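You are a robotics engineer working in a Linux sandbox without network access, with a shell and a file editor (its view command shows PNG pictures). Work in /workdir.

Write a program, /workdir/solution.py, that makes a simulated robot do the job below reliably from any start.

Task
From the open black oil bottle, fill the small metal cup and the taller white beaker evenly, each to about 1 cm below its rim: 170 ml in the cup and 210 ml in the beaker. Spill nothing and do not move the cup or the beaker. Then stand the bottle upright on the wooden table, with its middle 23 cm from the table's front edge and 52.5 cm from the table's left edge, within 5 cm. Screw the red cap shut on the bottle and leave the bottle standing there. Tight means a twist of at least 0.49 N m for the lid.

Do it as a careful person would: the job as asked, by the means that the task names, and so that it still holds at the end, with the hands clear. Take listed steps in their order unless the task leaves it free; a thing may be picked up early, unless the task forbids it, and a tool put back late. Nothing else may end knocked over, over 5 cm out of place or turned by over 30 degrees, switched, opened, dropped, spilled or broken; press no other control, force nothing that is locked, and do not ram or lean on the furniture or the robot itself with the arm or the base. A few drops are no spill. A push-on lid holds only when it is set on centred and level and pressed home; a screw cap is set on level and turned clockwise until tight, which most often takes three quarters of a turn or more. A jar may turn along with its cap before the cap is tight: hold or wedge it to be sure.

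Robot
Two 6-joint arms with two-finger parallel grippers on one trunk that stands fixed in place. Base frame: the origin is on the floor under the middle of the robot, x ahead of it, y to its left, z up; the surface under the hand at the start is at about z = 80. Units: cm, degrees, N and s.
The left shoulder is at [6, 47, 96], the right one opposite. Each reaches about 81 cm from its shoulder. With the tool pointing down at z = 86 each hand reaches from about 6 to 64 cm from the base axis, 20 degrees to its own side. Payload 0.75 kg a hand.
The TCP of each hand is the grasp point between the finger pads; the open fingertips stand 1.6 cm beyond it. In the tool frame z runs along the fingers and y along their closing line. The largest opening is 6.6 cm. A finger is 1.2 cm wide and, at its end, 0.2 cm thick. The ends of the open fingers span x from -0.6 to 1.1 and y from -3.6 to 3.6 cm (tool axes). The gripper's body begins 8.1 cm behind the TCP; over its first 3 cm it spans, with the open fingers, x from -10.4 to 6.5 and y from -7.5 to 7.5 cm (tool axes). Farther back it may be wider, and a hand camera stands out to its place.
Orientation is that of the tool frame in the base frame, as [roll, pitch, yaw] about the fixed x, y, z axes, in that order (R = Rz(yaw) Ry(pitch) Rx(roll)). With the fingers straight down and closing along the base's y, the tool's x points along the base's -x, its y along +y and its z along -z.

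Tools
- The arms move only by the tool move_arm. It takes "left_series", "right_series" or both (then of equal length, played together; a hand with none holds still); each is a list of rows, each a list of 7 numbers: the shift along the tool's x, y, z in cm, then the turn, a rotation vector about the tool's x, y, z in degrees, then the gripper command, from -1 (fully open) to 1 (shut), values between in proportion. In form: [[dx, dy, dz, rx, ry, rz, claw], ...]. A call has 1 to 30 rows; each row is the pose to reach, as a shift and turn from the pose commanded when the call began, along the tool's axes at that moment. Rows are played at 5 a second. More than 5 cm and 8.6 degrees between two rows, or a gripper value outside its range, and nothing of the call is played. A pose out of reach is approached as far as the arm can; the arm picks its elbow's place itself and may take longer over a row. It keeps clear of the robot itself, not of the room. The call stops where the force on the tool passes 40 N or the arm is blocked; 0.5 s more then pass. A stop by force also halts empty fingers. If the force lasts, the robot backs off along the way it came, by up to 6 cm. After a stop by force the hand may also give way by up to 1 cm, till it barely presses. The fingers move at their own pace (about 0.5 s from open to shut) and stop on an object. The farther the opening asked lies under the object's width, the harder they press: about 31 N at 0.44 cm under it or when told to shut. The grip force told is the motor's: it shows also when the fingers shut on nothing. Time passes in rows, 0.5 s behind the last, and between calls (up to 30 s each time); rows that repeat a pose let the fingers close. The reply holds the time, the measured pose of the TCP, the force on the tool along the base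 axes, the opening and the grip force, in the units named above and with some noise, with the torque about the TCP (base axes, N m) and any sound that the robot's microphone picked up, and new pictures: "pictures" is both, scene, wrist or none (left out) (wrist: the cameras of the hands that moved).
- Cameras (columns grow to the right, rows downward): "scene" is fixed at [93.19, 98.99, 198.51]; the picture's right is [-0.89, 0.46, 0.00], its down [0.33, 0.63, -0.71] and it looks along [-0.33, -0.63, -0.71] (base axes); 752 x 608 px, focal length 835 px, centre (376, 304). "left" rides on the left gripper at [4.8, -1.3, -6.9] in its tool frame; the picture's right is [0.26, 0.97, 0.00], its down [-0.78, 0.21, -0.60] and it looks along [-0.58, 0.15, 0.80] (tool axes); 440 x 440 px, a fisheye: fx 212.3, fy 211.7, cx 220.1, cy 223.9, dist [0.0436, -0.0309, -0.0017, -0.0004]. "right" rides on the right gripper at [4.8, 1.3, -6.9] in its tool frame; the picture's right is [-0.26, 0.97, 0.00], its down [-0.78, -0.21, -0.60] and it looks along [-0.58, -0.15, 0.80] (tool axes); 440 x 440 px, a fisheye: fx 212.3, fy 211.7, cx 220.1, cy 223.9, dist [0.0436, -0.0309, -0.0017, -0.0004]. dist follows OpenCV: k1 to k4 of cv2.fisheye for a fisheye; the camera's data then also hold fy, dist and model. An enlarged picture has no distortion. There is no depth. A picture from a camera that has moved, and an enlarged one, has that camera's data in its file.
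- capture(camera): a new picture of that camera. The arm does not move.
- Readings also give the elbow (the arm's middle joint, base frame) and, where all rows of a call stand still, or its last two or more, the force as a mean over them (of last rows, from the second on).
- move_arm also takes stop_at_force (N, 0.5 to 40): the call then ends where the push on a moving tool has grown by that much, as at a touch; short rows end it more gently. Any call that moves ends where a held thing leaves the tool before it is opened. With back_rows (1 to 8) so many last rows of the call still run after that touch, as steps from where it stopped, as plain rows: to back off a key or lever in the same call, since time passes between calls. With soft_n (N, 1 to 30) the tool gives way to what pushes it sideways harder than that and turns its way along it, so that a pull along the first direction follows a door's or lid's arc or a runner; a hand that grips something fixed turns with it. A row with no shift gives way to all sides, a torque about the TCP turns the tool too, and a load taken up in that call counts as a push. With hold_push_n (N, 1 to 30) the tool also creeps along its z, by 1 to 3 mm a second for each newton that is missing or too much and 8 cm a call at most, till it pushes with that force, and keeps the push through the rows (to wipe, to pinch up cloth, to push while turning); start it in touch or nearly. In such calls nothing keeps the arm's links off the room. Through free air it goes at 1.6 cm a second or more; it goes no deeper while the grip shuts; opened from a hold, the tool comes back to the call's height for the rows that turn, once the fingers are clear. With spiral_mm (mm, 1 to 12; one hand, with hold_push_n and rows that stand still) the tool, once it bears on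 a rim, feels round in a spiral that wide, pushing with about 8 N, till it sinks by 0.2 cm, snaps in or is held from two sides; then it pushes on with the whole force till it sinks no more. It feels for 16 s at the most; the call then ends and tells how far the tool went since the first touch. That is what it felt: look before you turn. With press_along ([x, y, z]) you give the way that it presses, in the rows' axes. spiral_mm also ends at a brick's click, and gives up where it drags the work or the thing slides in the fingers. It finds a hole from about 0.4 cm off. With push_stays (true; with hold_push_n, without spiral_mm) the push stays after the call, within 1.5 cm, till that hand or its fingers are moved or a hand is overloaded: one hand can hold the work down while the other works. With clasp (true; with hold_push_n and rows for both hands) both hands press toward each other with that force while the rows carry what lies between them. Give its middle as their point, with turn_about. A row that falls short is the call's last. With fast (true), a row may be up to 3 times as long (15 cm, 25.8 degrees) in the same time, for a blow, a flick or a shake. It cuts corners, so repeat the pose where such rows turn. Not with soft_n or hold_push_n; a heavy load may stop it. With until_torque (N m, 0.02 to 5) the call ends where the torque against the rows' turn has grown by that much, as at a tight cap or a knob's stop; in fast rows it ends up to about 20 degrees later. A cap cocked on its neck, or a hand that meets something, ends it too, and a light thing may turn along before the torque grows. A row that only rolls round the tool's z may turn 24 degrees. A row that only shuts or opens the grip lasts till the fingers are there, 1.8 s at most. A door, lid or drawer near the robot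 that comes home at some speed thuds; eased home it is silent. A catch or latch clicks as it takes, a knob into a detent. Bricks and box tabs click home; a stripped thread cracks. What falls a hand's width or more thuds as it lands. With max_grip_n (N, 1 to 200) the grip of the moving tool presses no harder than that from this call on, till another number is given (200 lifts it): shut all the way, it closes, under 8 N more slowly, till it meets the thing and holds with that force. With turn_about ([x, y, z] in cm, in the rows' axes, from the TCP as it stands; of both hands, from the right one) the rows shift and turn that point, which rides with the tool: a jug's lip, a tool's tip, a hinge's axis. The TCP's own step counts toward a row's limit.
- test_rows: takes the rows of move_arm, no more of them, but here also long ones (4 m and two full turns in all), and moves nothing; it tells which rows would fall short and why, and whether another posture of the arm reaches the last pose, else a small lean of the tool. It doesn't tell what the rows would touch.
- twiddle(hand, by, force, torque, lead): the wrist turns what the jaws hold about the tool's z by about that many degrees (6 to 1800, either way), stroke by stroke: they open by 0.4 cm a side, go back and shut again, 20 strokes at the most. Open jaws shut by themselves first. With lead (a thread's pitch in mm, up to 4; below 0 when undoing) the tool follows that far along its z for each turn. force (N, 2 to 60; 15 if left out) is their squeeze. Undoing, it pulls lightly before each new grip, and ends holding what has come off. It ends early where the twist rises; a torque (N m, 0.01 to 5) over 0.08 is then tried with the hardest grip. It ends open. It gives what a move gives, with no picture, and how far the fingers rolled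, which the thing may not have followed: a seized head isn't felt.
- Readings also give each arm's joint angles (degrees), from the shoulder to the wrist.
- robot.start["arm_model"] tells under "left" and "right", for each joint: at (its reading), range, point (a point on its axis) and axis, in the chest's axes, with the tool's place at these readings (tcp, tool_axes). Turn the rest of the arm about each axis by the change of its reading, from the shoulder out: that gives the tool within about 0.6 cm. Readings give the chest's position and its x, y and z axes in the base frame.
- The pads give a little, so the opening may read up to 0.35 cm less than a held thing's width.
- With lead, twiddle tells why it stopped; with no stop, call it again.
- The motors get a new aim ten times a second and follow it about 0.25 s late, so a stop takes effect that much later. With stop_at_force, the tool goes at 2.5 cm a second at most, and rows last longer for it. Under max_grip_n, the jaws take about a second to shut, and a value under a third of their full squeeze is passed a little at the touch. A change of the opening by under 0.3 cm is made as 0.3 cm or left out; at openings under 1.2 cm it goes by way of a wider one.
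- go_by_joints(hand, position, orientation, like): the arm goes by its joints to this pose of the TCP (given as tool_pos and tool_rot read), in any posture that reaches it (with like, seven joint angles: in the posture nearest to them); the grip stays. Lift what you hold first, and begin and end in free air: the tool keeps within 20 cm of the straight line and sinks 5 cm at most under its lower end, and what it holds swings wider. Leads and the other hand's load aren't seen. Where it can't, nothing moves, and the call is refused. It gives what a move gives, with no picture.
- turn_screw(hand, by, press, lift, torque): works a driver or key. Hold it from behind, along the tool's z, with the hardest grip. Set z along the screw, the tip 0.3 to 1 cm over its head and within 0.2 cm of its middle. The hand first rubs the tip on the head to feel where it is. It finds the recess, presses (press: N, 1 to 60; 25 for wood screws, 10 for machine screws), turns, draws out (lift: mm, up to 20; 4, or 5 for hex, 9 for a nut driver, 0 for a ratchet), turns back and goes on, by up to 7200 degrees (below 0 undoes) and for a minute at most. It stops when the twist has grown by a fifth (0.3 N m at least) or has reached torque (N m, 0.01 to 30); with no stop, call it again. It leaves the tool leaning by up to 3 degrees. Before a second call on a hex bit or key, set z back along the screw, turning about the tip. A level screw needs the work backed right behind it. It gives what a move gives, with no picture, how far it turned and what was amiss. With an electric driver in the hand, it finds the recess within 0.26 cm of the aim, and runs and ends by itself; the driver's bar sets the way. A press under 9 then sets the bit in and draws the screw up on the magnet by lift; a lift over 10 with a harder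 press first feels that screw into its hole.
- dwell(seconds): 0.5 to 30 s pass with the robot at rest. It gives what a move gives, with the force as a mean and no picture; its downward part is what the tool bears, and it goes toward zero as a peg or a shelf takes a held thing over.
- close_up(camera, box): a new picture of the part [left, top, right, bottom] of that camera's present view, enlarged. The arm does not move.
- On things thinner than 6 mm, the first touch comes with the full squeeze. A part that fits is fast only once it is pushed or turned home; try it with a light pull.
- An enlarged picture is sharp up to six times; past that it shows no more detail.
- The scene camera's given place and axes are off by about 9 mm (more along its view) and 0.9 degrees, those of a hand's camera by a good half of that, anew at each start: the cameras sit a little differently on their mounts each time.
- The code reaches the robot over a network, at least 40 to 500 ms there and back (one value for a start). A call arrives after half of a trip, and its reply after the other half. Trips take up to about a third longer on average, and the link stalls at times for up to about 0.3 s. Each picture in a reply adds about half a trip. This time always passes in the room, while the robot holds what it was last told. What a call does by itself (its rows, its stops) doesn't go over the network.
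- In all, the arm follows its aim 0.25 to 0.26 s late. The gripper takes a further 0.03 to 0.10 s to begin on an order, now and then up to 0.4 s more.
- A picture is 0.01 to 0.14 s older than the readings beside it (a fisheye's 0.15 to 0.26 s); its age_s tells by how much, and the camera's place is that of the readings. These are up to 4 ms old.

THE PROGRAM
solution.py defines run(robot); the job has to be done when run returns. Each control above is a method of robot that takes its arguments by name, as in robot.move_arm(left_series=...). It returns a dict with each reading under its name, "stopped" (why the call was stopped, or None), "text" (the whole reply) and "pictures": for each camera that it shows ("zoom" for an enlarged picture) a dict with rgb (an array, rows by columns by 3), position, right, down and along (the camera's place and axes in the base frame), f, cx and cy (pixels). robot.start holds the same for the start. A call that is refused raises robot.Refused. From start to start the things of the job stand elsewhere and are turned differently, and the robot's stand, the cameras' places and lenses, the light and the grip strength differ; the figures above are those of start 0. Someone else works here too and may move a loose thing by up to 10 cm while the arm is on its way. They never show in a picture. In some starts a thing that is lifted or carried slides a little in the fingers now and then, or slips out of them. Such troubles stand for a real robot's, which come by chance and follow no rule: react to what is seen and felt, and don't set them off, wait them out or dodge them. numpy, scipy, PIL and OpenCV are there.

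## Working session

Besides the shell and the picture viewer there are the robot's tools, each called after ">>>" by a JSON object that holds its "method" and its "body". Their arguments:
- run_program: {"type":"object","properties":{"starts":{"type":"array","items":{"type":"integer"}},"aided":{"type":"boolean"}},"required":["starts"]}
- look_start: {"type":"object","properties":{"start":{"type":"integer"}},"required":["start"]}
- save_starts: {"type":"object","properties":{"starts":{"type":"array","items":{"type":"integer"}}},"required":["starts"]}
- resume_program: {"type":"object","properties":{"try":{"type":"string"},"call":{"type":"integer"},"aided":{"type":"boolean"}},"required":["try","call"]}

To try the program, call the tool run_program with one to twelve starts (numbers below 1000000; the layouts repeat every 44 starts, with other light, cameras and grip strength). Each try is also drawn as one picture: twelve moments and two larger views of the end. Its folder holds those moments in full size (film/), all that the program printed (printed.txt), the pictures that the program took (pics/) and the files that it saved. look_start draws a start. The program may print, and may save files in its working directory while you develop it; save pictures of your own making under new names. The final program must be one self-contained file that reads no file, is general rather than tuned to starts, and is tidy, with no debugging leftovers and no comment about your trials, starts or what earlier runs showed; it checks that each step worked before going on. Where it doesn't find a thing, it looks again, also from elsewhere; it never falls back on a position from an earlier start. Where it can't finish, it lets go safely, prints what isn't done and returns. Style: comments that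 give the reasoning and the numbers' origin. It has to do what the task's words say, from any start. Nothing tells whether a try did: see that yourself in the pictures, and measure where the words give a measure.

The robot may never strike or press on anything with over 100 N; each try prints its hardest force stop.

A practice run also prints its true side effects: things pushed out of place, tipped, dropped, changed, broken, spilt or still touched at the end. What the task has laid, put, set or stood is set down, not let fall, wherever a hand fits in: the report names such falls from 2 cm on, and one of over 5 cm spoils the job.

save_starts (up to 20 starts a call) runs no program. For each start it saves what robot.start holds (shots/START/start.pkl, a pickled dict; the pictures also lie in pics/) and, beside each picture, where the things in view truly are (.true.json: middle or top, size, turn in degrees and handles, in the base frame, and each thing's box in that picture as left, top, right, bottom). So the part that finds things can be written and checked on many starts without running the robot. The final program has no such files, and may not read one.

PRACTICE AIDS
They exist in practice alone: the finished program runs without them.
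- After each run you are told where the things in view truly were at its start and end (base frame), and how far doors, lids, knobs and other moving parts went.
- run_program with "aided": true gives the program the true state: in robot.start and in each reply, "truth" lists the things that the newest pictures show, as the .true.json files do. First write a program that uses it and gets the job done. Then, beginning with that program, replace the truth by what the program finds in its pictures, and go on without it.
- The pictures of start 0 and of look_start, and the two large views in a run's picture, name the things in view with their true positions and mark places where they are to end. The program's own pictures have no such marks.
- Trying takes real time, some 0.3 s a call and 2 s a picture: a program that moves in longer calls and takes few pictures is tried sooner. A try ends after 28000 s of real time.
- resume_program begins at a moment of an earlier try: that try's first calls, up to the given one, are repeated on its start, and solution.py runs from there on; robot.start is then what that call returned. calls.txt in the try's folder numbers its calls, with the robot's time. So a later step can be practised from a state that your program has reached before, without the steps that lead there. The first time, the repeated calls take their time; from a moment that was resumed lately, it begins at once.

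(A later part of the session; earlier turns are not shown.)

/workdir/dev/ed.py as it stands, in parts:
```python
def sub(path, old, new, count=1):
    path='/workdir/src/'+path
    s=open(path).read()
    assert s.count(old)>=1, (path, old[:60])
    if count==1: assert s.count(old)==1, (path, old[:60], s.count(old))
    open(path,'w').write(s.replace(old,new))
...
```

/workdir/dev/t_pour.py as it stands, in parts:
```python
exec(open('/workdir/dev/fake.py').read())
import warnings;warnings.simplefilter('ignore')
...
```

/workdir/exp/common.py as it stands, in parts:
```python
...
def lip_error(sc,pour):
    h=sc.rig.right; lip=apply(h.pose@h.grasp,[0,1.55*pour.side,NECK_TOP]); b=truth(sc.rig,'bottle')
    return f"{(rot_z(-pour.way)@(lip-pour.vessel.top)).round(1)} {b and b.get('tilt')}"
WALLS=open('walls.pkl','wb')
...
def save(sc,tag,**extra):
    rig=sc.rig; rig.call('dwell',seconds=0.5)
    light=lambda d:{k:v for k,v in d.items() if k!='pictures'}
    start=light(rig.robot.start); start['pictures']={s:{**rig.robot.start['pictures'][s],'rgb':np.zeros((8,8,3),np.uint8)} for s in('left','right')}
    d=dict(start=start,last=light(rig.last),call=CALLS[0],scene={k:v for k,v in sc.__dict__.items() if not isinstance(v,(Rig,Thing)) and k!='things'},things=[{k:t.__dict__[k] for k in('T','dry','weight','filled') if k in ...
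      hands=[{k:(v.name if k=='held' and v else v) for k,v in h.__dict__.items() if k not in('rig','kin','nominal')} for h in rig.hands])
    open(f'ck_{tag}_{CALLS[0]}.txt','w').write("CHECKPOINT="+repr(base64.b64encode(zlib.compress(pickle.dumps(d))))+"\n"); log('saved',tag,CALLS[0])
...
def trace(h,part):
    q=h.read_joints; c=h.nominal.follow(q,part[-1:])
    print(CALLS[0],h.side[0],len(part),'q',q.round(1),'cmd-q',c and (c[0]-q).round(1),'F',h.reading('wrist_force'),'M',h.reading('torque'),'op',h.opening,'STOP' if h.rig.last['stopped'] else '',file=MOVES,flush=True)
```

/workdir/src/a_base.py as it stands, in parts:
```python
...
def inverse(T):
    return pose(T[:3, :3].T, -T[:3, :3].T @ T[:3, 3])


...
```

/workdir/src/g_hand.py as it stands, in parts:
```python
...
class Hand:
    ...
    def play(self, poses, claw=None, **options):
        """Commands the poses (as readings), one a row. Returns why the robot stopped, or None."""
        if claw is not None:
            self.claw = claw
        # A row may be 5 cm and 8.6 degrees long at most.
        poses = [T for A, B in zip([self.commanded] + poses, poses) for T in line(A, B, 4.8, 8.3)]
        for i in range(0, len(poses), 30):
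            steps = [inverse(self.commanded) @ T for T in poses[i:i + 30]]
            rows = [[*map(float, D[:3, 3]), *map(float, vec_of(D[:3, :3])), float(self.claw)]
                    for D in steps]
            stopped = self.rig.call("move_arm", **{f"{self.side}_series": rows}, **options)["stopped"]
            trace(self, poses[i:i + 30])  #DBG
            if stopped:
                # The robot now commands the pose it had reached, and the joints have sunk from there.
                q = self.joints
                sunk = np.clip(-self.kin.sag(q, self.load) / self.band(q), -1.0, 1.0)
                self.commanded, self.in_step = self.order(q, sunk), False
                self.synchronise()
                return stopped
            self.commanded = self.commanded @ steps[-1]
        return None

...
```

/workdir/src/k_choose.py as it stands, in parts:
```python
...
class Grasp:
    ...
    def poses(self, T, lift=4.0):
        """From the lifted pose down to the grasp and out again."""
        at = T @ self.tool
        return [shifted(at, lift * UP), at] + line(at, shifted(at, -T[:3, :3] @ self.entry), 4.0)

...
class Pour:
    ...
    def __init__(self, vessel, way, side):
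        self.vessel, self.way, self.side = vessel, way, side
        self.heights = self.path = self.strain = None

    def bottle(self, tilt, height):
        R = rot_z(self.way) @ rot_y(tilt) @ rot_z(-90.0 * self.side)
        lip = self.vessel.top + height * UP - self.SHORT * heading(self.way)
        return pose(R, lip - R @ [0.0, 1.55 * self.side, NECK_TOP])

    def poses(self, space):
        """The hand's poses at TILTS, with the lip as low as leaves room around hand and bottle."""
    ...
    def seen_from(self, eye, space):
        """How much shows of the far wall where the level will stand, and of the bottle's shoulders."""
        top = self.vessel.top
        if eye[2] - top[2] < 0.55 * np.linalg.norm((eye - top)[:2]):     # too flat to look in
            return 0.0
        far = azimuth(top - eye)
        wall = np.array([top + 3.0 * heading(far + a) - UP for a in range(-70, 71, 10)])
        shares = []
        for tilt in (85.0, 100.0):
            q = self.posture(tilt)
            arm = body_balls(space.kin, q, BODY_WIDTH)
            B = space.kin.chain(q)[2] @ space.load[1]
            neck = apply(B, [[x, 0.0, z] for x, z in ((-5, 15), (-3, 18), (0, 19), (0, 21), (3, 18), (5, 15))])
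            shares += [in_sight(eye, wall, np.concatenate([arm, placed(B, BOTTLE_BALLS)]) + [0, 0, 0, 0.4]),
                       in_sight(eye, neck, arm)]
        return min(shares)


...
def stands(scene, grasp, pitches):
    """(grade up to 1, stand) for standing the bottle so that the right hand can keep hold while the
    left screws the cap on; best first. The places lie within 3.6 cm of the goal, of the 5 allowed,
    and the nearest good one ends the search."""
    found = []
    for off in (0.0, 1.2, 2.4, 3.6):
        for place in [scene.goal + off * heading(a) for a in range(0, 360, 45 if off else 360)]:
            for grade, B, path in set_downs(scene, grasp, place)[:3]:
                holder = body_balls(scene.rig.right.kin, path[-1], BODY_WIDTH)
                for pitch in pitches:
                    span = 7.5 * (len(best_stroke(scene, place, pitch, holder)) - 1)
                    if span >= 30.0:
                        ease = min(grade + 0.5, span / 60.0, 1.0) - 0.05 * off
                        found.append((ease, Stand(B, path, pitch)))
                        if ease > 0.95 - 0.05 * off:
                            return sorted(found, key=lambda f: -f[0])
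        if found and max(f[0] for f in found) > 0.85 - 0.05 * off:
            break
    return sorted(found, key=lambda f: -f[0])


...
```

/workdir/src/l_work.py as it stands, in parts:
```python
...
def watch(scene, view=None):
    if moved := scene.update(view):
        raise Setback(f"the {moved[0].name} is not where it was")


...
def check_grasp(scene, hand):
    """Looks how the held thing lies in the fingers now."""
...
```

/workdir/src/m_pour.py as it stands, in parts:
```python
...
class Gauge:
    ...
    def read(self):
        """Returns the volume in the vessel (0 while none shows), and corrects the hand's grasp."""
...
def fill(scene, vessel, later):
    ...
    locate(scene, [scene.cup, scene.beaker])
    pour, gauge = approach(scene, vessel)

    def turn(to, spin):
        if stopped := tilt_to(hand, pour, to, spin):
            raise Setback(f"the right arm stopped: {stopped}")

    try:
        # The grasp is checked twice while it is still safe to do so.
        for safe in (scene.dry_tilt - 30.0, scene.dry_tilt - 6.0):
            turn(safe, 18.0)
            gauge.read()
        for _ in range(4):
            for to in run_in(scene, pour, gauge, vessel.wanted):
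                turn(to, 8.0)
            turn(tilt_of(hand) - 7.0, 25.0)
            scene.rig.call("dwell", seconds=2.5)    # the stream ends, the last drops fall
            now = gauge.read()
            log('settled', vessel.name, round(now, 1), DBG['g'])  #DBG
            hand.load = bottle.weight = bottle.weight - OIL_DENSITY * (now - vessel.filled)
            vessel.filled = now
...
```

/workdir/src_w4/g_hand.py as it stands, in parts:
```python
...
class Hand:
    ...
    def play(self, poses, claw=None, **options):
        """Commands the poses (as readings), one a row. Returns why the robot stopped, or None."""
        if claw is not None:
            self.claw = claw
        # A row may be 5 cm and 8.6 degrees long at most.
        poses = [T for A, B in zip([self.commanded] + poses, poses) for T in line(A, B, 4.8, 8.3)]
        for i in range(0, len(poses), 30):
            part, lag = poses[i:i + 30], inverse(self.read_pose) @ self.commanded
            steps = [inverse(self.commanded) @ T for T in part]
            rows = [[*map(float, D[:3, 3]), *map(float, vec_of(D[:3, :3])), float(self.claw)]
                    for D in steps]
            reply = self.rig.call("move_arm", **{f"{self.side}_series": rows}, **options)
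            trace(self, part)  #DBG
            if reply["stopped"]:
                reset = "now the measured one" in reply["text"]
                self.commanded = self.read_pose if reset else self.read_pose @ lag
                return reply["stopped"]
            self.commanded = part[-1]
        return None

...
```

```bash
cd /workdir && cut -c1-230 runs/032_start2/log.txt | awk '!/  tilt/ || NR%4==0'
```

```text
[13 2] off [-0.18  0.63  0.  ] cam [ 67. -80. 171.] [array([-0.9,  0.4,  0.4,  2.5,  1.2,  4. ,  0.5,  0.1,  0.2]), array([ 0.7, -0.5, -0.6, -1.1, -4.4, -1.5, -1.5,  0.3, -0.6])]
[13 2] bottle [63.07  9.47] [ 0.14 -0.06] 0.9
[13 2] cup [69.5  -9.15] [ 0.07 -0.08] 
[13 2] beaker [ 43.97 -17.42] [0.15 0.05] 
[13 2] cap [44.75  8.72] [0.03 0.09] 
[15 2] holds {(10.0, 11.0): 0.88, (0.0, 12.5): 0.57, (20.0, 12.5): -9.0} []
[16 2] handover 1.21 left (30.0, 20.7) [53.0665087  -0.53307166] 14.825314955799577
[16 2] travel right 0 26 [ -5. -14.  86.   0.  88.   0.]
[18 20] travel left 0 15 [ 41.  24.  75. -44.  32.  53.]
[24 27] sight bottle 0.97 0.62 [-0.14  0.  ] 0.2
[28 36] at l tcp [ 62.24   9.73 101.52] op 6.61 0.0 [63.1, 8.9, 91.1] -137.0 0 False 
[29 38] shut l tcp [ 62.27   9.71 101.71] op 3.47 32.0 [63.2, 8.9, 91.1] -139.0 0 False 
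[30 39] lifted l tcp [ 62.32   9.65 102.13] op 3.39 29.5 [63.2, 8.9, 91.5] -141.0 0 True 
[31 45] carried l tcp [ 52.44  -0.13 102.56] op 3.39 30.0 [53.2, -1.4, 92.0] -170.0 0 True 
[33 45] track 0.93 0.93 [-0.5 -0.   0.3 -0.4]
[39 57] down 0.96 l tcp [ 52.71  -0.29 101.7 ] op 3.36 30.0 [53.5, -1.7, 91.2] -170.0 0 True 
[44 65] travel left 0 20 [ -5. -14.  86.   0.  88.   0.]
[49 73] holds {(10.0, 11.0): 0.88, (0.0, 12.5): 0.56, (20.0, 12.5): 0.74} [(0.65, (10.0, 11.0)), (0.62, (10.0, 11.0)), (0.67, (20.0, 12.5)), (0.64, (20.0, 12.5))]
[49 73] travel right 0 36 [  68.   36.   99. -106.   61.  136.]
[58 91] sight bottle 0.73 0.83 [0.22 0.04] 0.5
[61 100] at r tcp [52.79 -1.31 91.3 ] op 6.61 0.2 [53.5, -1.7, 91.1] -170.0 0 False 
[62 102] shut r tcp [52.79 -1.31 91.31] op 5.71 33.1 [53.5, -1.7, 91.2] -170.0 0 False 
[63 104] lifted r tcp [52.84 -1.17 93.28] op 5.71 33.0 [53.6, -1.6, 93.1] -170.0 0 True 
[64 104] pours beaker [(1.19, 330, -1, 0.8, 2.5, 0.0), (1.19, 345, -1, 0.8, 2.5, 0.0), (1.18, 315, -1, 1.0, 2.5, 0.0), (1.17, 300, -1, 1.0, 2.5, 0.0)]
[64 104] travel right 0 28 [ 27.  -3. 131. -56. -40.  42.]
[81 133]   tilt 80.90/80.78 V 0 Q 0.0 v 0.95 1.00 b 0.95 0.41 [ 0.7  0.1 -0.  -0.9] depth 9.00 [-0.8  0.1  2.8] 81
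[89 141]   tilt 82.44/82.39 V 0 Q 0.0 v 0.95 0.98 b 0.95 0.40 [ 0.8  0.1  0.  -0.8] depth 9.00 [-0.6 -0.   2.6] 83
[97 149]   tilt 84.04/84.00 V 0 Q 0.0 v 0.96 1.00 b 0.95 0.39 [ 0.7  0.1  0.  -1. ] depth 9.00 [-0.8  0.1  2.7] 84
[105 157]   tilt 85.62/85.71 V 0 Q 0.0 v 0.94 0.97 b 0.98 0.40 [ 0.7  0.1  0.  -1. ] depth 9.00 [-0.6 -0.   2.5] 86
[113 164]   tilt 87.18/87.29 V 0 Q 0.0 v 0.94 1.00 b 0.96 0.39 [ 0.7  0.1 -0.  -1. ] depth 9.00 [-0.8 -0.1  2.5] 88
[121 172]   tilt 88.60/88.48 V 71 Q 7.3 v 0.96 1.00 b 0.99 0.40 [ 0.7  0.1 -0.  -1.1] depth 6.02 [-0.9  0.1  2.7] 89
[129 180]   tilt 89.77/89.75 V 123 Q 6.4 v 0.96 1.00 b 0.97 0.40 [ 0.7  0.1  0.  -1.2] depth 4.16 [-0.7  0.   2.6] 90
[137 188]   tilt 90.99/90.90 V 180 Q 7.8 v 0.95 1.00 b 0.98 0.39 [ 0.8  0.1  0.  -1.1] depth 2.24 [-0.7  0.1  2.6] 91
[144 198] settled beaker 206.5 v 0.96 1.00 b 0.96 0.40 [ 0.7  0.1 -0.  -1.1] depth 1.37
[147 208] saved first 147
[148 208] pours cup [(0.98, 330, -1, 0.8, 2.5, 0.11), (0.94, 330, -1, 0.8, 2.5, 0.11), (0.23, 345, -1, 0.8, 2.5, 0.32), (-0.14, 345, -1, 0.8, 2.5, 0.32)]
[148 208] travel right 0 23 [ 23.  45.  55. -95. -37.  88.]
[154 217]    TRUTH moved cup [69.6, -9.7, 83.8] [70.6, -9.6, 83.8] 43.0 0 [array([ 64.,  -8., 100.]), array([ 38.,  50., 118.])]
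[154 217]    TEXT move_arm stopped in row 3 (right hand): the force on the tool passed its limit at 40 N (the readings are from after the stop); the commanded pose is now the measured one []
[156 220] SETBACK fill the right arm stopped: stopped in row 3 (right hand): the force on the tool passed its limit at 40 N (the readings are from after the stop); the commanded pose is now the measured one
[157 220] pours cup [(1.1, 330, -1, 0.8, 2.5, 0.11), (0.96, 330, -1, 0.8, 2.5, 0.11), (0.28, 345, -1, 0.8, 2.5, 0.32), (-0.03, 345, -1, 0.8, 2.5, 0.32)]
[157 220] travel right 0 1 [ 23.  45.  55. -95. -37.  88.]
[166 237]   tilt 88.11/88.46 V 0 Q 0.0 v 0.89 0.85 b 1.00 0.36 [ 1.5  0.  -0.4 -2.6] depth 7.50 [-0.9 -0.   1.8] 89
[174 245]   tilt 89.83/89.74 V 0 Q 0.0 v 0.93 0.79 b 0.99 0.36 [ 1.5  0.  -0.4 -2.8] depth 7.50 [-0.7 -0.   2.7] 90
[182 252]   tilt 91.37/91.23 V 0 Q 0.0 v 0.89 0.78 b 1.00 0.36 [ 1.5  0.  -0.4 -2.6] depth 7.50 [-0.7  0.   2.6] 91
[190 260]   tilt 92.83/92.75 V 50 Q 6.5 v 0.91 0.79 b 1.00 0.35 [ 1.5  0.  -0.4 -2.6] depth 5.21 [-0.7 -0.   2.5] 93
[198 268]   tilt 94.03/93.98 V 96 Q 5.3 v 0.88 0.77 b 0.99 0.36 [ 1.5  0.  -0.4 -2.6] depth 3.44 [-0.6 -0.   2.7] 94
[206 276]   tilt 95.23/95.12 V 137 Q 4.9 v 0.89 0.79 b 0.99 0.36 [ 1.5 -0.  -0.4 -2.5] depth 1.97 [-0.7 -0.   2.5] 95
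[215 287] settled cup 170.5 v 0.87 0.83 b 1.00 0.35 [ 1.5  0.  -0.4 -2.6] depth 0.83
[218 298] saved second 218
[219 298] cap 38.0 [0.89, 0.89, 0.88, 0.85]
[219 298] travel left 0 19 [  22.   31.   98.   69.   51. -114.]
[227 309] sight cap 0.99 1.0 [ 0.02 -0.02] 0.0
[231 319] at l tcp [44.87  9.27 82.09] op 6.58 0.0 [44.9, 8.0, 81.1] 90.0 0 False 
[232 320] shut l tcp [44.86  9.29 82.08] op 3.78 32.7 [45.0, 8.0, 81.2] 90.0 0 False 
[233 323] lifted l tcp [44.72  9.33 83.87] op 3.78 33.3 [44.9, 8.0, 83.0] 90.0 0 True 
[233 323] travel left 0 22 [ -5. -14.  86.   0.  56.   0.]
[236 332] travel right 0 18 [  66.   18.  101. -108.   37.  121.]
[238 338] stand [-2.5  2.5  0. ] 29.999999999999996
[242 341] track 0.98 0.83 [ 0.7 -0.2 -0.1 -1.7]
[248 354] down 1.00 r tcp [39.57  0.67 92.16] op 5.68 32.2 [40.2, 0.4, 91.2] -150.0 0 True 
[251 357] regrip r tcp [39.57  0.7  92.22] op 5.71 33.2 [40.3, 0.5, 91.2] -150.0 0 False 
[252 359] saved stood 252
[252 359] stroke 8 38.047257901457954
[252 359] travel left 0 21 [ 47.  16.  82.  29.  35. -37.]
[258 367] mouth 0.97 1.0 [-0.15  0.39 -0.06] cap 1.00 0.69 [ 0.1  0.  -0.2 -2.6]
[263 374] mouth 0.98 1.0 [-0.18  0.43 -0.04] cap 0.99 0.71 [ 0.1 -0.  -0.2 -2.1]
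[273 390] close [ 0.07 -0.05 -0.11] l tcp [ 40.1    1.32 104.54] op 3.78 32.9 [40.4, 0.4, 103.7] 113.0 1 True 
[277 397] UNFINISHED row 1 steps farther than a row can; nothing moved
[280 404] travel right 0 38 [ -5. -14.  86.   0.  88.   0.]
[288 414] MEASURE cup depth 0.83 V 171 (match 0.99 seen 1.00) beaker depth 1.37 V 206 (match 0.99 seen 1.00)
[288 414] END ['row 1 steps farther than a row can; nothing moved; the job ended there', 'the left hand is not clear: row 1 steps farther than a row can; nothing moved', 'the right hand is not clear: row 1 steps farther than a row
```

```bash
cd /workdir && cut -c1-230 runs/032_start4/log.txt; ls runs/032_start4/pics | tail -4
```

```text
[12 3] off [-1.48 -0.25  0.  ] cam [ 28. -64. 185.] [array([ 0.3, -0.1,  0.2,  1.8,  0.7, -1.1, -0.5, -0.7,  0.1]), array([ 0.1, -0.2,  0.1,  1.2,  1.1,  0.3, -0.7,  0.2,  0.2])]
[12 3] bottle [60.73  8.73] [0.11 0.08] 0.6
[12 3] cup [ 70.13 -10.49] [0.02 0.06] 
[12 3] beaker [ 52.09 -12.37] [0.07 0.18] 
[12 3] cap [39.83 12.99] [0.11 0.24] 
[14 3] holds {(10.0, 11.0): 0.05, (0.0, 12.5): 0.31, (20.0, 12.5): -0.51} []
[15 3] handover 1.24 left (10.0, 11.0) [40.72575161 -1.26947668] 172.84855435486452
[15 3] travel right 0 37 [-30. -14.  86.   0.  88.   0.]
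[18 23] travel left 0 33 [ 25.  28. 115. -30. -46.  18.]
[26 35] sight bottle 0.83 1.0 [-0.06 -0.21] 2.9
[29 44] at l tcp [60.03  9.28 91.33] op 6.59 0.1 [62.1, 8.9, 91.1] -47.0 0 False 
[30 46] shut l tcp [60.06  9.32 91.37] op 5.72 32.3 [62.0, 8.8, 91.2] -47.0 0 False 
[31 48] lifted l tcp [60.01  9.01 92.72] op 5.72 32.0 [62.0, 8.5, 92.5] -47.0 0 True 
[33 58] carried l tcp [39.71 -1.05 93.28] op 5.72 32.5 [41.9, -1.0, 93.1] -4.0 0 True 
[35 58] track 0.93 0.79 [-0.5 -0.2 -0.2  0.4]
[40 68] down 0.70 l tcp [39.78 -1.29 91.32] op 5.72 31.9 [42.0, -1.2, 91.2] -5.0 0 True 
[45 77] travel left 0 43 [ -5. -14.  86.   0.  88.   0.]
[54 94] holds {(10.0, 11.0): -0.01, (0.0, 12.5): 0.28, (20.0, 12.5): -0.57} [(0.73, (0.0, 12.5)), (0.44, (0.0, 12.5))]
[54 94] travel right 0 53 [ 86.  46.  83. -90.  90. 129.]
[67 118] sight bottle 0.84 0.67 [ 0.11 -0.07] 0.2
[70 126] at r tcp [39.8  -1.34 92.72] op 6.59 0.1 [42.0, -1.3, 91.1] -5.0 0 False 
[71 128] shut r tcp [39.8  -1.3  92.72] op 5.7 31.8 [42.0, -1.3, 91.2] -5.0 0 False 
[72 131] lifted r tcp [39.61 -1.44 94.19] op 5.7 31.9 [41.8, -1.5, 92.6] -5.0 1 True 
[73 131] pours beaker [(1.25, 75, -1, 0.67, 2.5, 0.0), (1.18, 315, 1, 0.83, 2.5, 0.0), (1.18, 330, 1, 0.73, 2.5, 0.0), (1.17, 300, 1, 0.87, 2.5, 0.0)]
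[73 131] travel right 0 12 [ 55.  29.  89. -99.  73. 119.]
090_scene.json
090_scene.png
092_zoom.json
092_zoom.png
```

```bash
cd /workdir && grep -B1 -A14 "^14[89] " runs/032_start2/moves.txt | cut -c1-190 | head -40; echo; tail -14 runs/032_start2/moves.txt | cut -c1-220; tail -22 runs/032_start2/calls.txt | cut -c1-200; python3 -c "
import sys; sys.path.insert(0,'dev')
from PIL import Image
a=Image.open('runs/032_start4/pics/090_scene.png');b=Image.open('runs/032_start4/pics/092_zoom.png')
m=Image.new('RGB',(a.width+b.width,max(a.height,b.height)));m.paste(a,(0,0));m.paste(b,(a.width,0));m.save('m.png')"
```

```text
     miss [ 0.08 -0.36  0.24  0.51 -0.23 -0.41] [-1.  1. -1. -1.  1. -1.] [[0.0, 0.2, 0.4, -0.1, 0.6, 0.5], [-0.1, 0.2, -0.3, -0.2, 0.2, 0.2]] 1.2
149 r 12 q [ 24.8  18.2  95.7 -79.4 -39.4  61.6] cmd-q [ 1.  -2.5  1.1  1.9  0.3 -1.3] F [5.3, 2.5, -1.8] M [-0.26, -0.01, -0.2] op 5.71 
     miss [ 1.02 -0.84  1.34  1.27  0.41 -1.42] [-1.  1. -1. -1.  1.  1.] [[0.1, 0.2, 0.6, 0.3, 0.4, 0.1], [-0.1, -0.1, -0.0, 0.1, 0.0, 0.2]] 1.72
151 r 12 q [ 23.9  45.2  53.8 -98.9 -38.1  84.9] cmd-q [ 0.2 -2.8  1.4  2.  -0.1 -2. ] F [-7.5, -2.8, -3.9] M [0.04, -0.06, -0.35] op 5.71 
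     miss [-0.53 -0.23  1.53  0.87 -0.4  -1.37] [-1.  1. -1. -1.  1.  1.] [[0.8, 0.2, 0.8, 0.8, 0.4, -0.6], [0.6, -0.8, 0.2, 0.6, 0.4, -0.8]] 2.24
154 r 30 q [ 25.1  42.1  66.4 -90.9 -36.7  75. ] cmd-q [  2.7   6.7   5.5  23.9 -13.7  28.4] F [-17.7, -8.9, -2.9] M [-0.06, -0.06, -0.33] op 5.71 STOP
     miss [  1.94   8.84   5.26  21.96 -13.35  29.97] [ 1.  1.  1.  1. -1.  1.] [[0.4, 0.2, 0.8, 0.8, 0.4, -0.6], [0.6, -0.8, 0.2, 0.6, 0.0, -0.8]] 2.17
156 r 7 q [ 23.5  44.4  55.7 -97.8 -38.5  83.3] cmd-q [ 0.3 -1.9 -0.5  0.9  0.2 -0.4] F [-7.7, -4.1, -3.3] M [-0.14, -0.04, -0.11] op 5.71 
     miss [-0.19  0.63 -0.37 -0.24  0.07  0.24] [-1.  1. -1. -1.  1. -1.] [[0.4, 0.2, 0.8, 0.8, 0.4, -0.6], [0.6, -0.8, 0.2, 0.6, 0.0, -0.8]] 2.24
158 r 4 q [ 23.4  44.8  55.3 -98.  -38.3  83.3] cmd-q [ 0.2 -2.1 -0.2  1.   0.  -0.3] F [12.5, 5.1, -1.9] M [-0.15, -0.02, -0.02] op 5.71 
     miss [-0.11  0.17  0.07 -0.03 -0.17  0.19] [-1.  1. -1. -1.  1.  1.] [[0.2, 0.2, 0.5, 0.6, 0.4, -0.4], [0.5, -0.3, 0.2, 0.6, 0.1, -0.6]] 2.24
161 r 29 q [ 27.8  51.1  72.5 -67.9 -50.3 103.3] cmd-q [-0.2 -2.  -0.7  0.8 -0.2  0.4] F [-1.7, -1.3, -3.5] M [-0.19, -0.18, 0.09] op 5.71 
     miss [-0.42  0.11 -0.6  -0.23  0.19  0.79] [ 1.  1.  1.  1. -1.  1.] [[0.1, 0.2, 0.6, 0.6, 0.3, -0.4], [0.4, -0.2, 0.2, 0.6, -0.0, -0.5]] 2.17
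163 r 15 q [ 27.   57.   66.4 -67.1 -56.2 126.6] cmd-q [-0.1 -2.1 -0.3  0.8 -0.3  0.2] F [-10.4, -4.0, -1.1] M [-0.3, -0.03, -0.31] op 5.71 
     miss [-0.19  0.01  0.21 -0.21 -0.07  0.1 ] [ 0. -0. -1.  1. -1.  1.] [[0.1, 0.2, 0.3, 0.6, 0.5, -0.1], [0.0, -0.1, -0.3, 0.4, 0.1, 0.2]] 2.2
165 r 9 q [ 26.9  56.8  67.  -66.2 -57.  132.2] cmd-q [-0.  -2.5 -0.7  0.7 -0.3  0.3] F [-5.0, -1.4, -4.8] M [-0.26, -0.01, -0.27] op 5.71 

     miss [ 0.01  0.    0.17  0.48 -0.1  -0.25] [ 1.  0.  1.  1. -1. -1.] [[0.2, -0.4, 0.3, -0.1, 0.3, -0.1], [0.1, -0.0, 0.3, -0.3, 0.1, -0.2]] 1.34
275 l 5 q [ 46.3  17.3  84.8  29.9  39.6 -36.4] cmd-q [ 0.1 -1.8 -0.2  0.  -0.2 -0.1] F [4.3, -3.6, -1.1] M [0.17, 0.31, -0.19] op 3.78 
     miss [-0.01 -0.28 -0.06  0.1  -0.21  0.08] [ 0.  1.  1.  1. -1. -1.] [[0.2, -0.4, 0.3, -0.1, 0.3, -0.1], [0.1, -0.0, 0.3, -0.3, 0.1, -0.2]] 1.34
276 l 4 q [ 46.4  16.9  85.1  30.3  39.3 -36.8] cmd-q [ 0.  -1.2  0.   0.2 -0.6 -0.3] F [-4.7, 2.8, -2.0] M [0.0, -0.11, 0.06] op 3.78 
     miss [-0.1   0.29  0.19  0.25 -0.51 -0.16] [-0. -1.  1.  1. -1. -1.] [[0.2, -0.4, 0.3, -0.1, 0.3, -0.1], [0.1, -0.0, 0.3, -0.3, 0.1, -0.2]] 1.34
277 l 6 q [ 46.4  18.1  85.2  30.5  37.9 -36.7] cmd-q [ 0.  -2.4  0.5  0.5  0.2 -1. ] F [13.2, -12.0, -0.3] M [-0.54, -0.28, 0.15] op 3.78 
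     miss [-0.09 -0.83  0.62  0.55  0.23 -0.89] [-1.  1.  1.  1. -1. -1.] [[0.2, -0.4, 0.3, -0.1, 0.3, -0.1], [0.1, -0.0, 0.3, -0.3, 0.1, -0.2]] 1.34
278 r 1 q [  67.7   32.   106.2 -130.6   47.   144.5] cmd-q [-0.  -1.5 -0.2 -0.1  0.3 -0.3] F [0.6, 3.3, -0.7] M [0.02, 0.04, -0.04] op 5.71 
279 r 2 q [  67.7   32.   106.1 -130.5   47.   144.3] cmd-q [-0.  -1.6  0.  -0.3  0.1 -0.2] F [1.0, 2.3, -2.7] M [-0.04, 0.13, 0.09] op 6.61 
280 r 18 q [  76.8   20.   122.3 -123.6   54.3  144.4] cmd-q [-0.1 -1.2 -0.7 -0.  -0.1 -0.3] F [2.1, 4.9, -2.5] M [-0.12, 0.21, 0.12] op 6.61 
     miss [-0.1  -0.05 -0.35  0.15 -0.39 -0.32] [ 1. -1.  1.  1.  1. -1.] [[0.0, 0.0, 0.0, 0.0, 0.0, 0.0], [0.0, 0.0, 0.0, 0.0, 0.0, 0.0]] 1.15
281 r 11 q [  68.6    7.1  123.6 -110.    54.7  125.9] cmd-q [ 0.7 -0.7 -0.7  0.5  0.3 -0.8] F [0.2, -1.4, -1.2] M [-0.01, 0.01, 0.16] op 6.61 
     miss [ 0.66  0.29 -0.39  0.79  0.08 -0.79] [-1. -1. -1.  1.  1. -1.] [[0.0, 0.0, 0.0, 0.0, 0.0, 0.0], [0.0, 0.0, 0.0, 0.0, 0.0, 0.0]] 1.01
283 r 30 q [-10.1 -12.4  83.7  -0.6  86.9 -10.3] cmd-q [ 6.9 -2.3  1.1 -2.5 -0.6  6.4] F [2.2, 1.5, -7.9] M [-0.09, -0.35, -0.03] op 6.61 
267 381.0 s move_arm
268 382.7 s move_arm
269 384.3 s move_arm
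270 385.9 s move_arm
271 387.4 s move_arm
272 388.9 s move_arm
273 390.4 s move_arm
274 392.1 s move_arm
275 393.8 s move_arm
276 395.4 s move_arm
277 397.3 s move_arm
278 398.8 s move_arm
279 400.1 s move_arm
280 404.5 s move_arm
281 407.4 s move_arm
282 407.6 s capture
283 414.5 s move_arm
284 414.9 s capture
285 415.3 s capture
286 415.6 s close_up
287 416.0 s capture
288 416.4 s close_up
```

View /workdir/m.png

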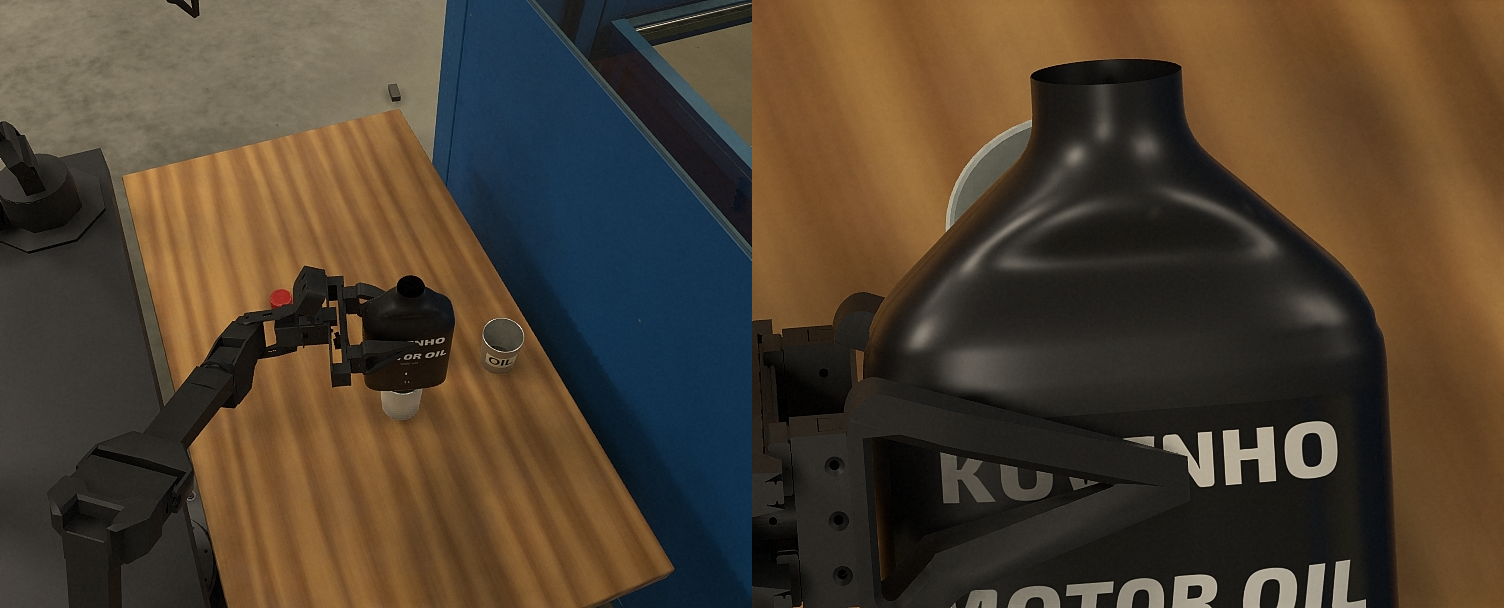

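```bash
cd /workdir && sed -n 147,158p runs/032_start2/calls.txt | cut -c1-100; ls runs/032_start2/pics | tr '\n' ' ' | cut -c1-100; python3 - <<'EOF'
import glob,json
from PIL import Image
fs=sorted(glob.glob('/workdir/runs/032_start2/pics/*_scene.png'))
print([f[-13:-10] for f in fs])
sel=[f for f in fs if 155<=int(f[-13:-10])<=175][:4]
print(sel)
m=Image.new('RGB',(752*2,608*2))
for i,f in enumerate(sel): m.paste(Image.open(f),(752*(i%2),608*(i//2)))
m.save('/workdir/m.png')
EOF
```

```text
147 208.0 s dwell
148 208.2 s capture
149 211.6 s move_arm
150 211.8 s capture
151 215.0 s move_arm
152 215.2 s capture
153 215.6 s capture
154 217.0 s move_arm
155 218.0 s go_by_joints
156 220.3 s move_arm
157 220.5 s capture
158 222.3 s move_arm
000_left.json 000_left.png 000_right.json 000_right.png 000_scene.json 000_scene.png 002_right.json 
['000', '005', '006', '014', '015', '016', '019', '021', '023', '029', '036', '055', '056', '061', '063', '065', '069', '074', '076', '078', '080', '081', '168', '170', '172', '173', '177', '179', '180', '244', '247', '249', '254', '262', '264', '266', '267', '282', '313', '316', '317', '319']
['/workdir/runs/032_start2/pics/168_scene.png', '/workdir/runs/032_start2/pics/170_scene.png', '/workdir/runs/032_start2/pics/172_scene.png', '/workdir/runs/032_start2/pics/173_scene.png']
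```

View /workdir/m.png

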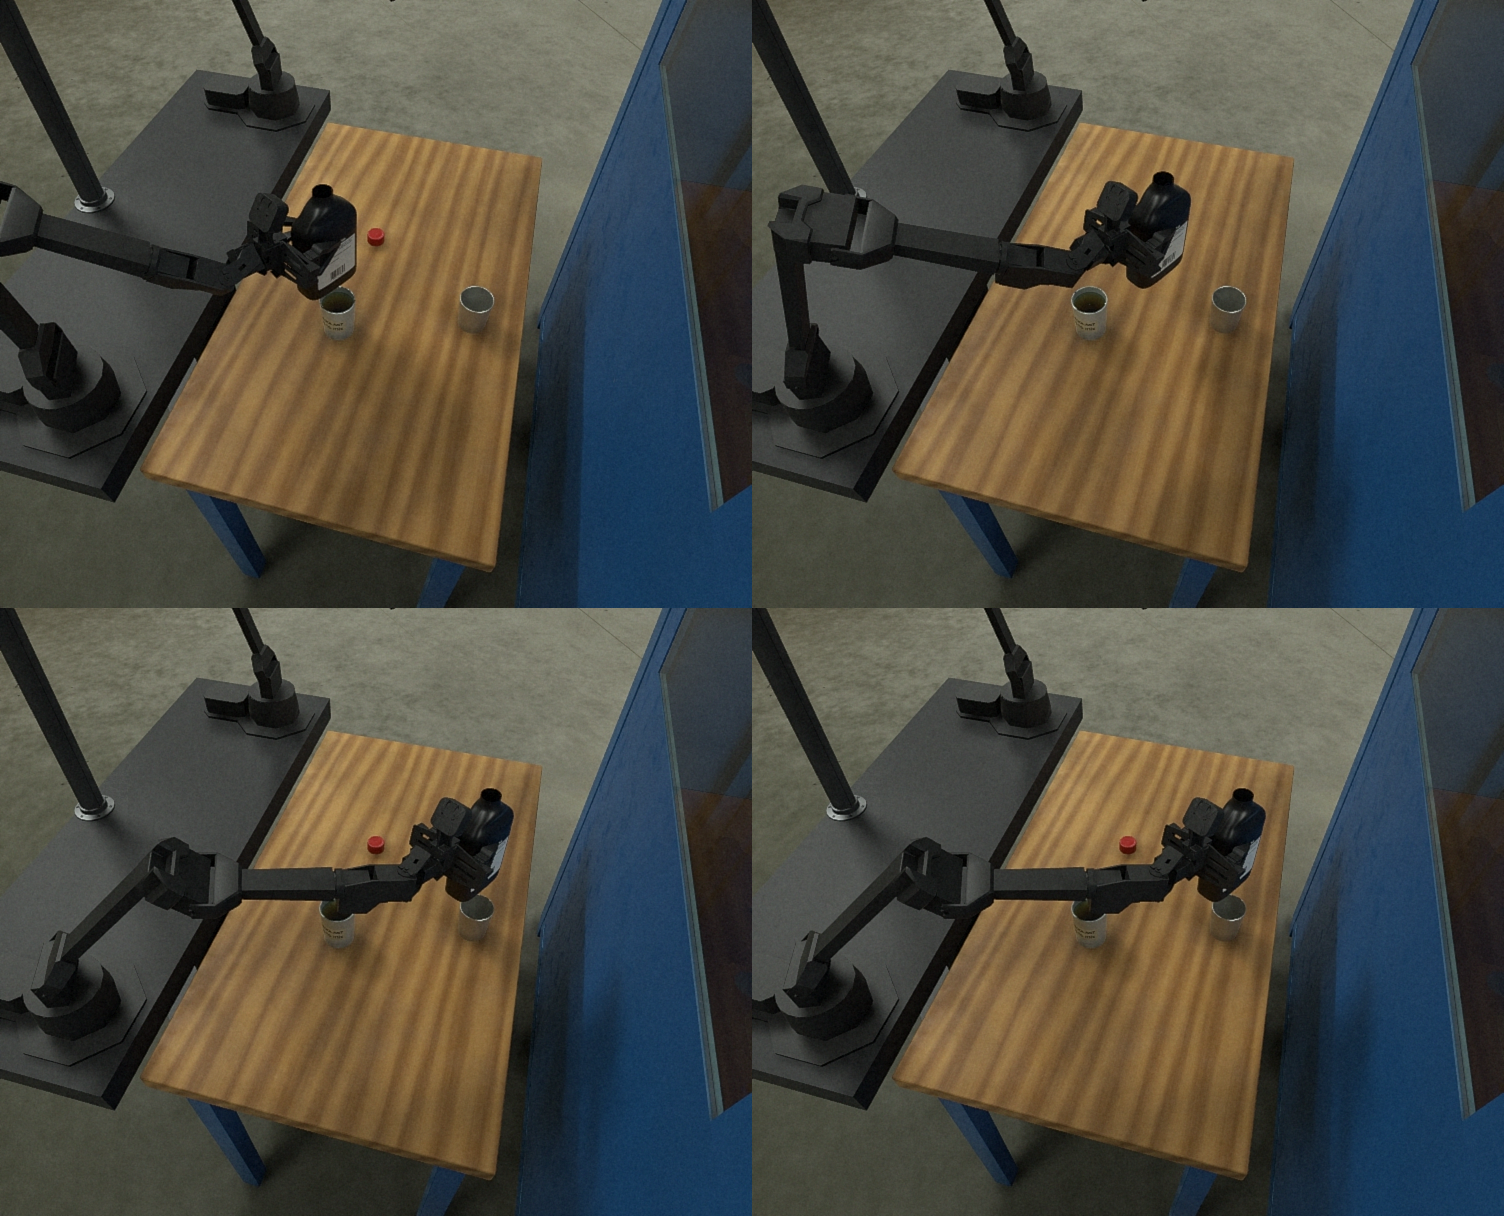

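```bash
cd /workdir && python3 - <<'EOF'
import sys; sys.path.insert(0,'/workdir/dev')
from ed import *
sub('g_hand.py','''            steps = [inverse(self.commanded) @ T for T in poses[i:i + 30]]
''','''            part = poses[i:i + 30]
            steps = [inverse(self.commanded) @ T for T in part]
''')
sub('g_hand.py','trace(self, poses[i:i + 30])','trace(self, part)')
sub('g_hand.py','self.commanded = self.commanded @ steps[-1]','self.commanded = part[-1]')
sub('k_choose.py','self.vessel, self.way, self.side = vessel, way, side','self.top, self.way, self.side = vessel.top, way, side')
sub('k_choose.py','lip = self.vessel.top +','lip = self.top +')
sub('k_choose.py','        top = self.vessel.top\n','        top = self.top\n')
sub('k_choose.py','for tilt in (85.0, 100.0):','for tilt in (80.0, 100.0):')
sub('m_pour.py','''        # The grasp is checked twice while it is still safe to do so.
        for safe in (scene.dry_tilt - 30.0, scene.dry_tilt - 6.0):
            turn(safe, 18.0)
            gauge.read()
''','''        # Before the bottle comes close to the vessel, both are checked once more.
        turn(45.0, 18.0)
        watch(scene)
        check_grasp(scene, hand)
        turn(scene.dry_tilt - 4.0, 18.0)
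''')
sub('k_choose.py','''    for off in (0.0, 1.2, 2.4, 3.6):
''','''    for off in (0.0, 1.2, 2.3, 3.3):
        cost = 0.02 * off ** 2
''')
sub('k_choose.py','0.05 * off','cost',0)
sub('k_choose.py','within 3.6 cm','within 3.3 cm')
s=open('/workdir/exp/common.py').read().replace('pour.vessel.top','pour.top')
open('/workdir/exp/common.py','w').write(s)
EOF
grep -n "def blend" -A3 src/a_base.py; ./build.sh exp/common.py src/z_run.py
```

```text
99:def blend(A, B, t):
100-    R = A[:3, :3] @ rot_vec(t * vec_of(A[:3, :3].T @ B[:3, :3]))
101-    return pose(R, (1 - t) * A[:3, 3] + t * B[:3, 3])
102-
2522 solution.py
```

>>> {"method": "run_program", "body": {"starts": [4,2], "aided": true}}

```text
start 4: the program ran to its end; ended at 565 s after 337 calls; force stops 0; side effects: none; picture: runs/033_start4/film.png
truly, at the start (base frame, cm): motor oil bottle middle [62.1, 8.9, 91.1], turned -47.0 degrees; oil cup middle [71.6, -10.3, 83.8], turned 156.0 degrees; coolant beaker middle [53.5, -12.3, 84.5], turned -36.0 degrees; long wooden table top [50.0, 2.5, 80.0], turned 90.0 degrees; lid middle [41.2, 13.0, 81.1], turned 90.0 degrees
truly, at the end (base frame, cm): motor oil bottle middle [43.1, 2.5, 91.1], turned 30.0 degrees; oil cup middle [71.6, -10.3, 83.8], turned 156.0 degrees; coolant beaker middle [53.5, -12.3, 84.5], turned -36.0 degrees; long wooden table top [50.0, 2.5, 80.0], turned 90.0 degrees
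cup depth 0.92 V 168 (match 0.98 seen 1.00) beaker depth 1.16 V 213 (match 1.00 seen 0.99)
Cup and beaker are filled, and the bottle stands at its place with the cap tight.

start 2: the program ran to its end; ended at 555 s after 357 calls; force stops 0; side effects: none; picture: runs/033_start2/film.png
truly, at the start (base frame, cm): motor oil bottle middle [63.1, 8.9, 91.1], turned -137.0 degrees; oil cup middle [69.6, -9.7, 83.8], turned 37.0 degrees; coolant beaker middle [44.0, -18.1, 84.5], turned 173.0 degrees; long wooden table top [50.0, -2.5, 80.0], turned 90.0 degrees; lid middle [44.9, 8.0, 81.1], turned 90.0 degrees
truly, at the end (base frame, cm): motor oil bottle middle [40.5, -0.3, 91.1], turned -106.0 degrees; oil cup middle [69.6, -9.7, 83.8], turned 37.0 degrees; coolant beaker middle [44.0, -18.1, 84.5], turned 173.0 degrees; long wooden table top [50.0, -2.5, 80.0], turned 90.0 degrees
cup depth 0.71 V 174 (match 0.99 seen 1.00) beaker depth 1.22 V 211 (match 0.99 seen 1.00)
Cup and beaker are filled, and the bottle stands at its place with the cap tight.
```

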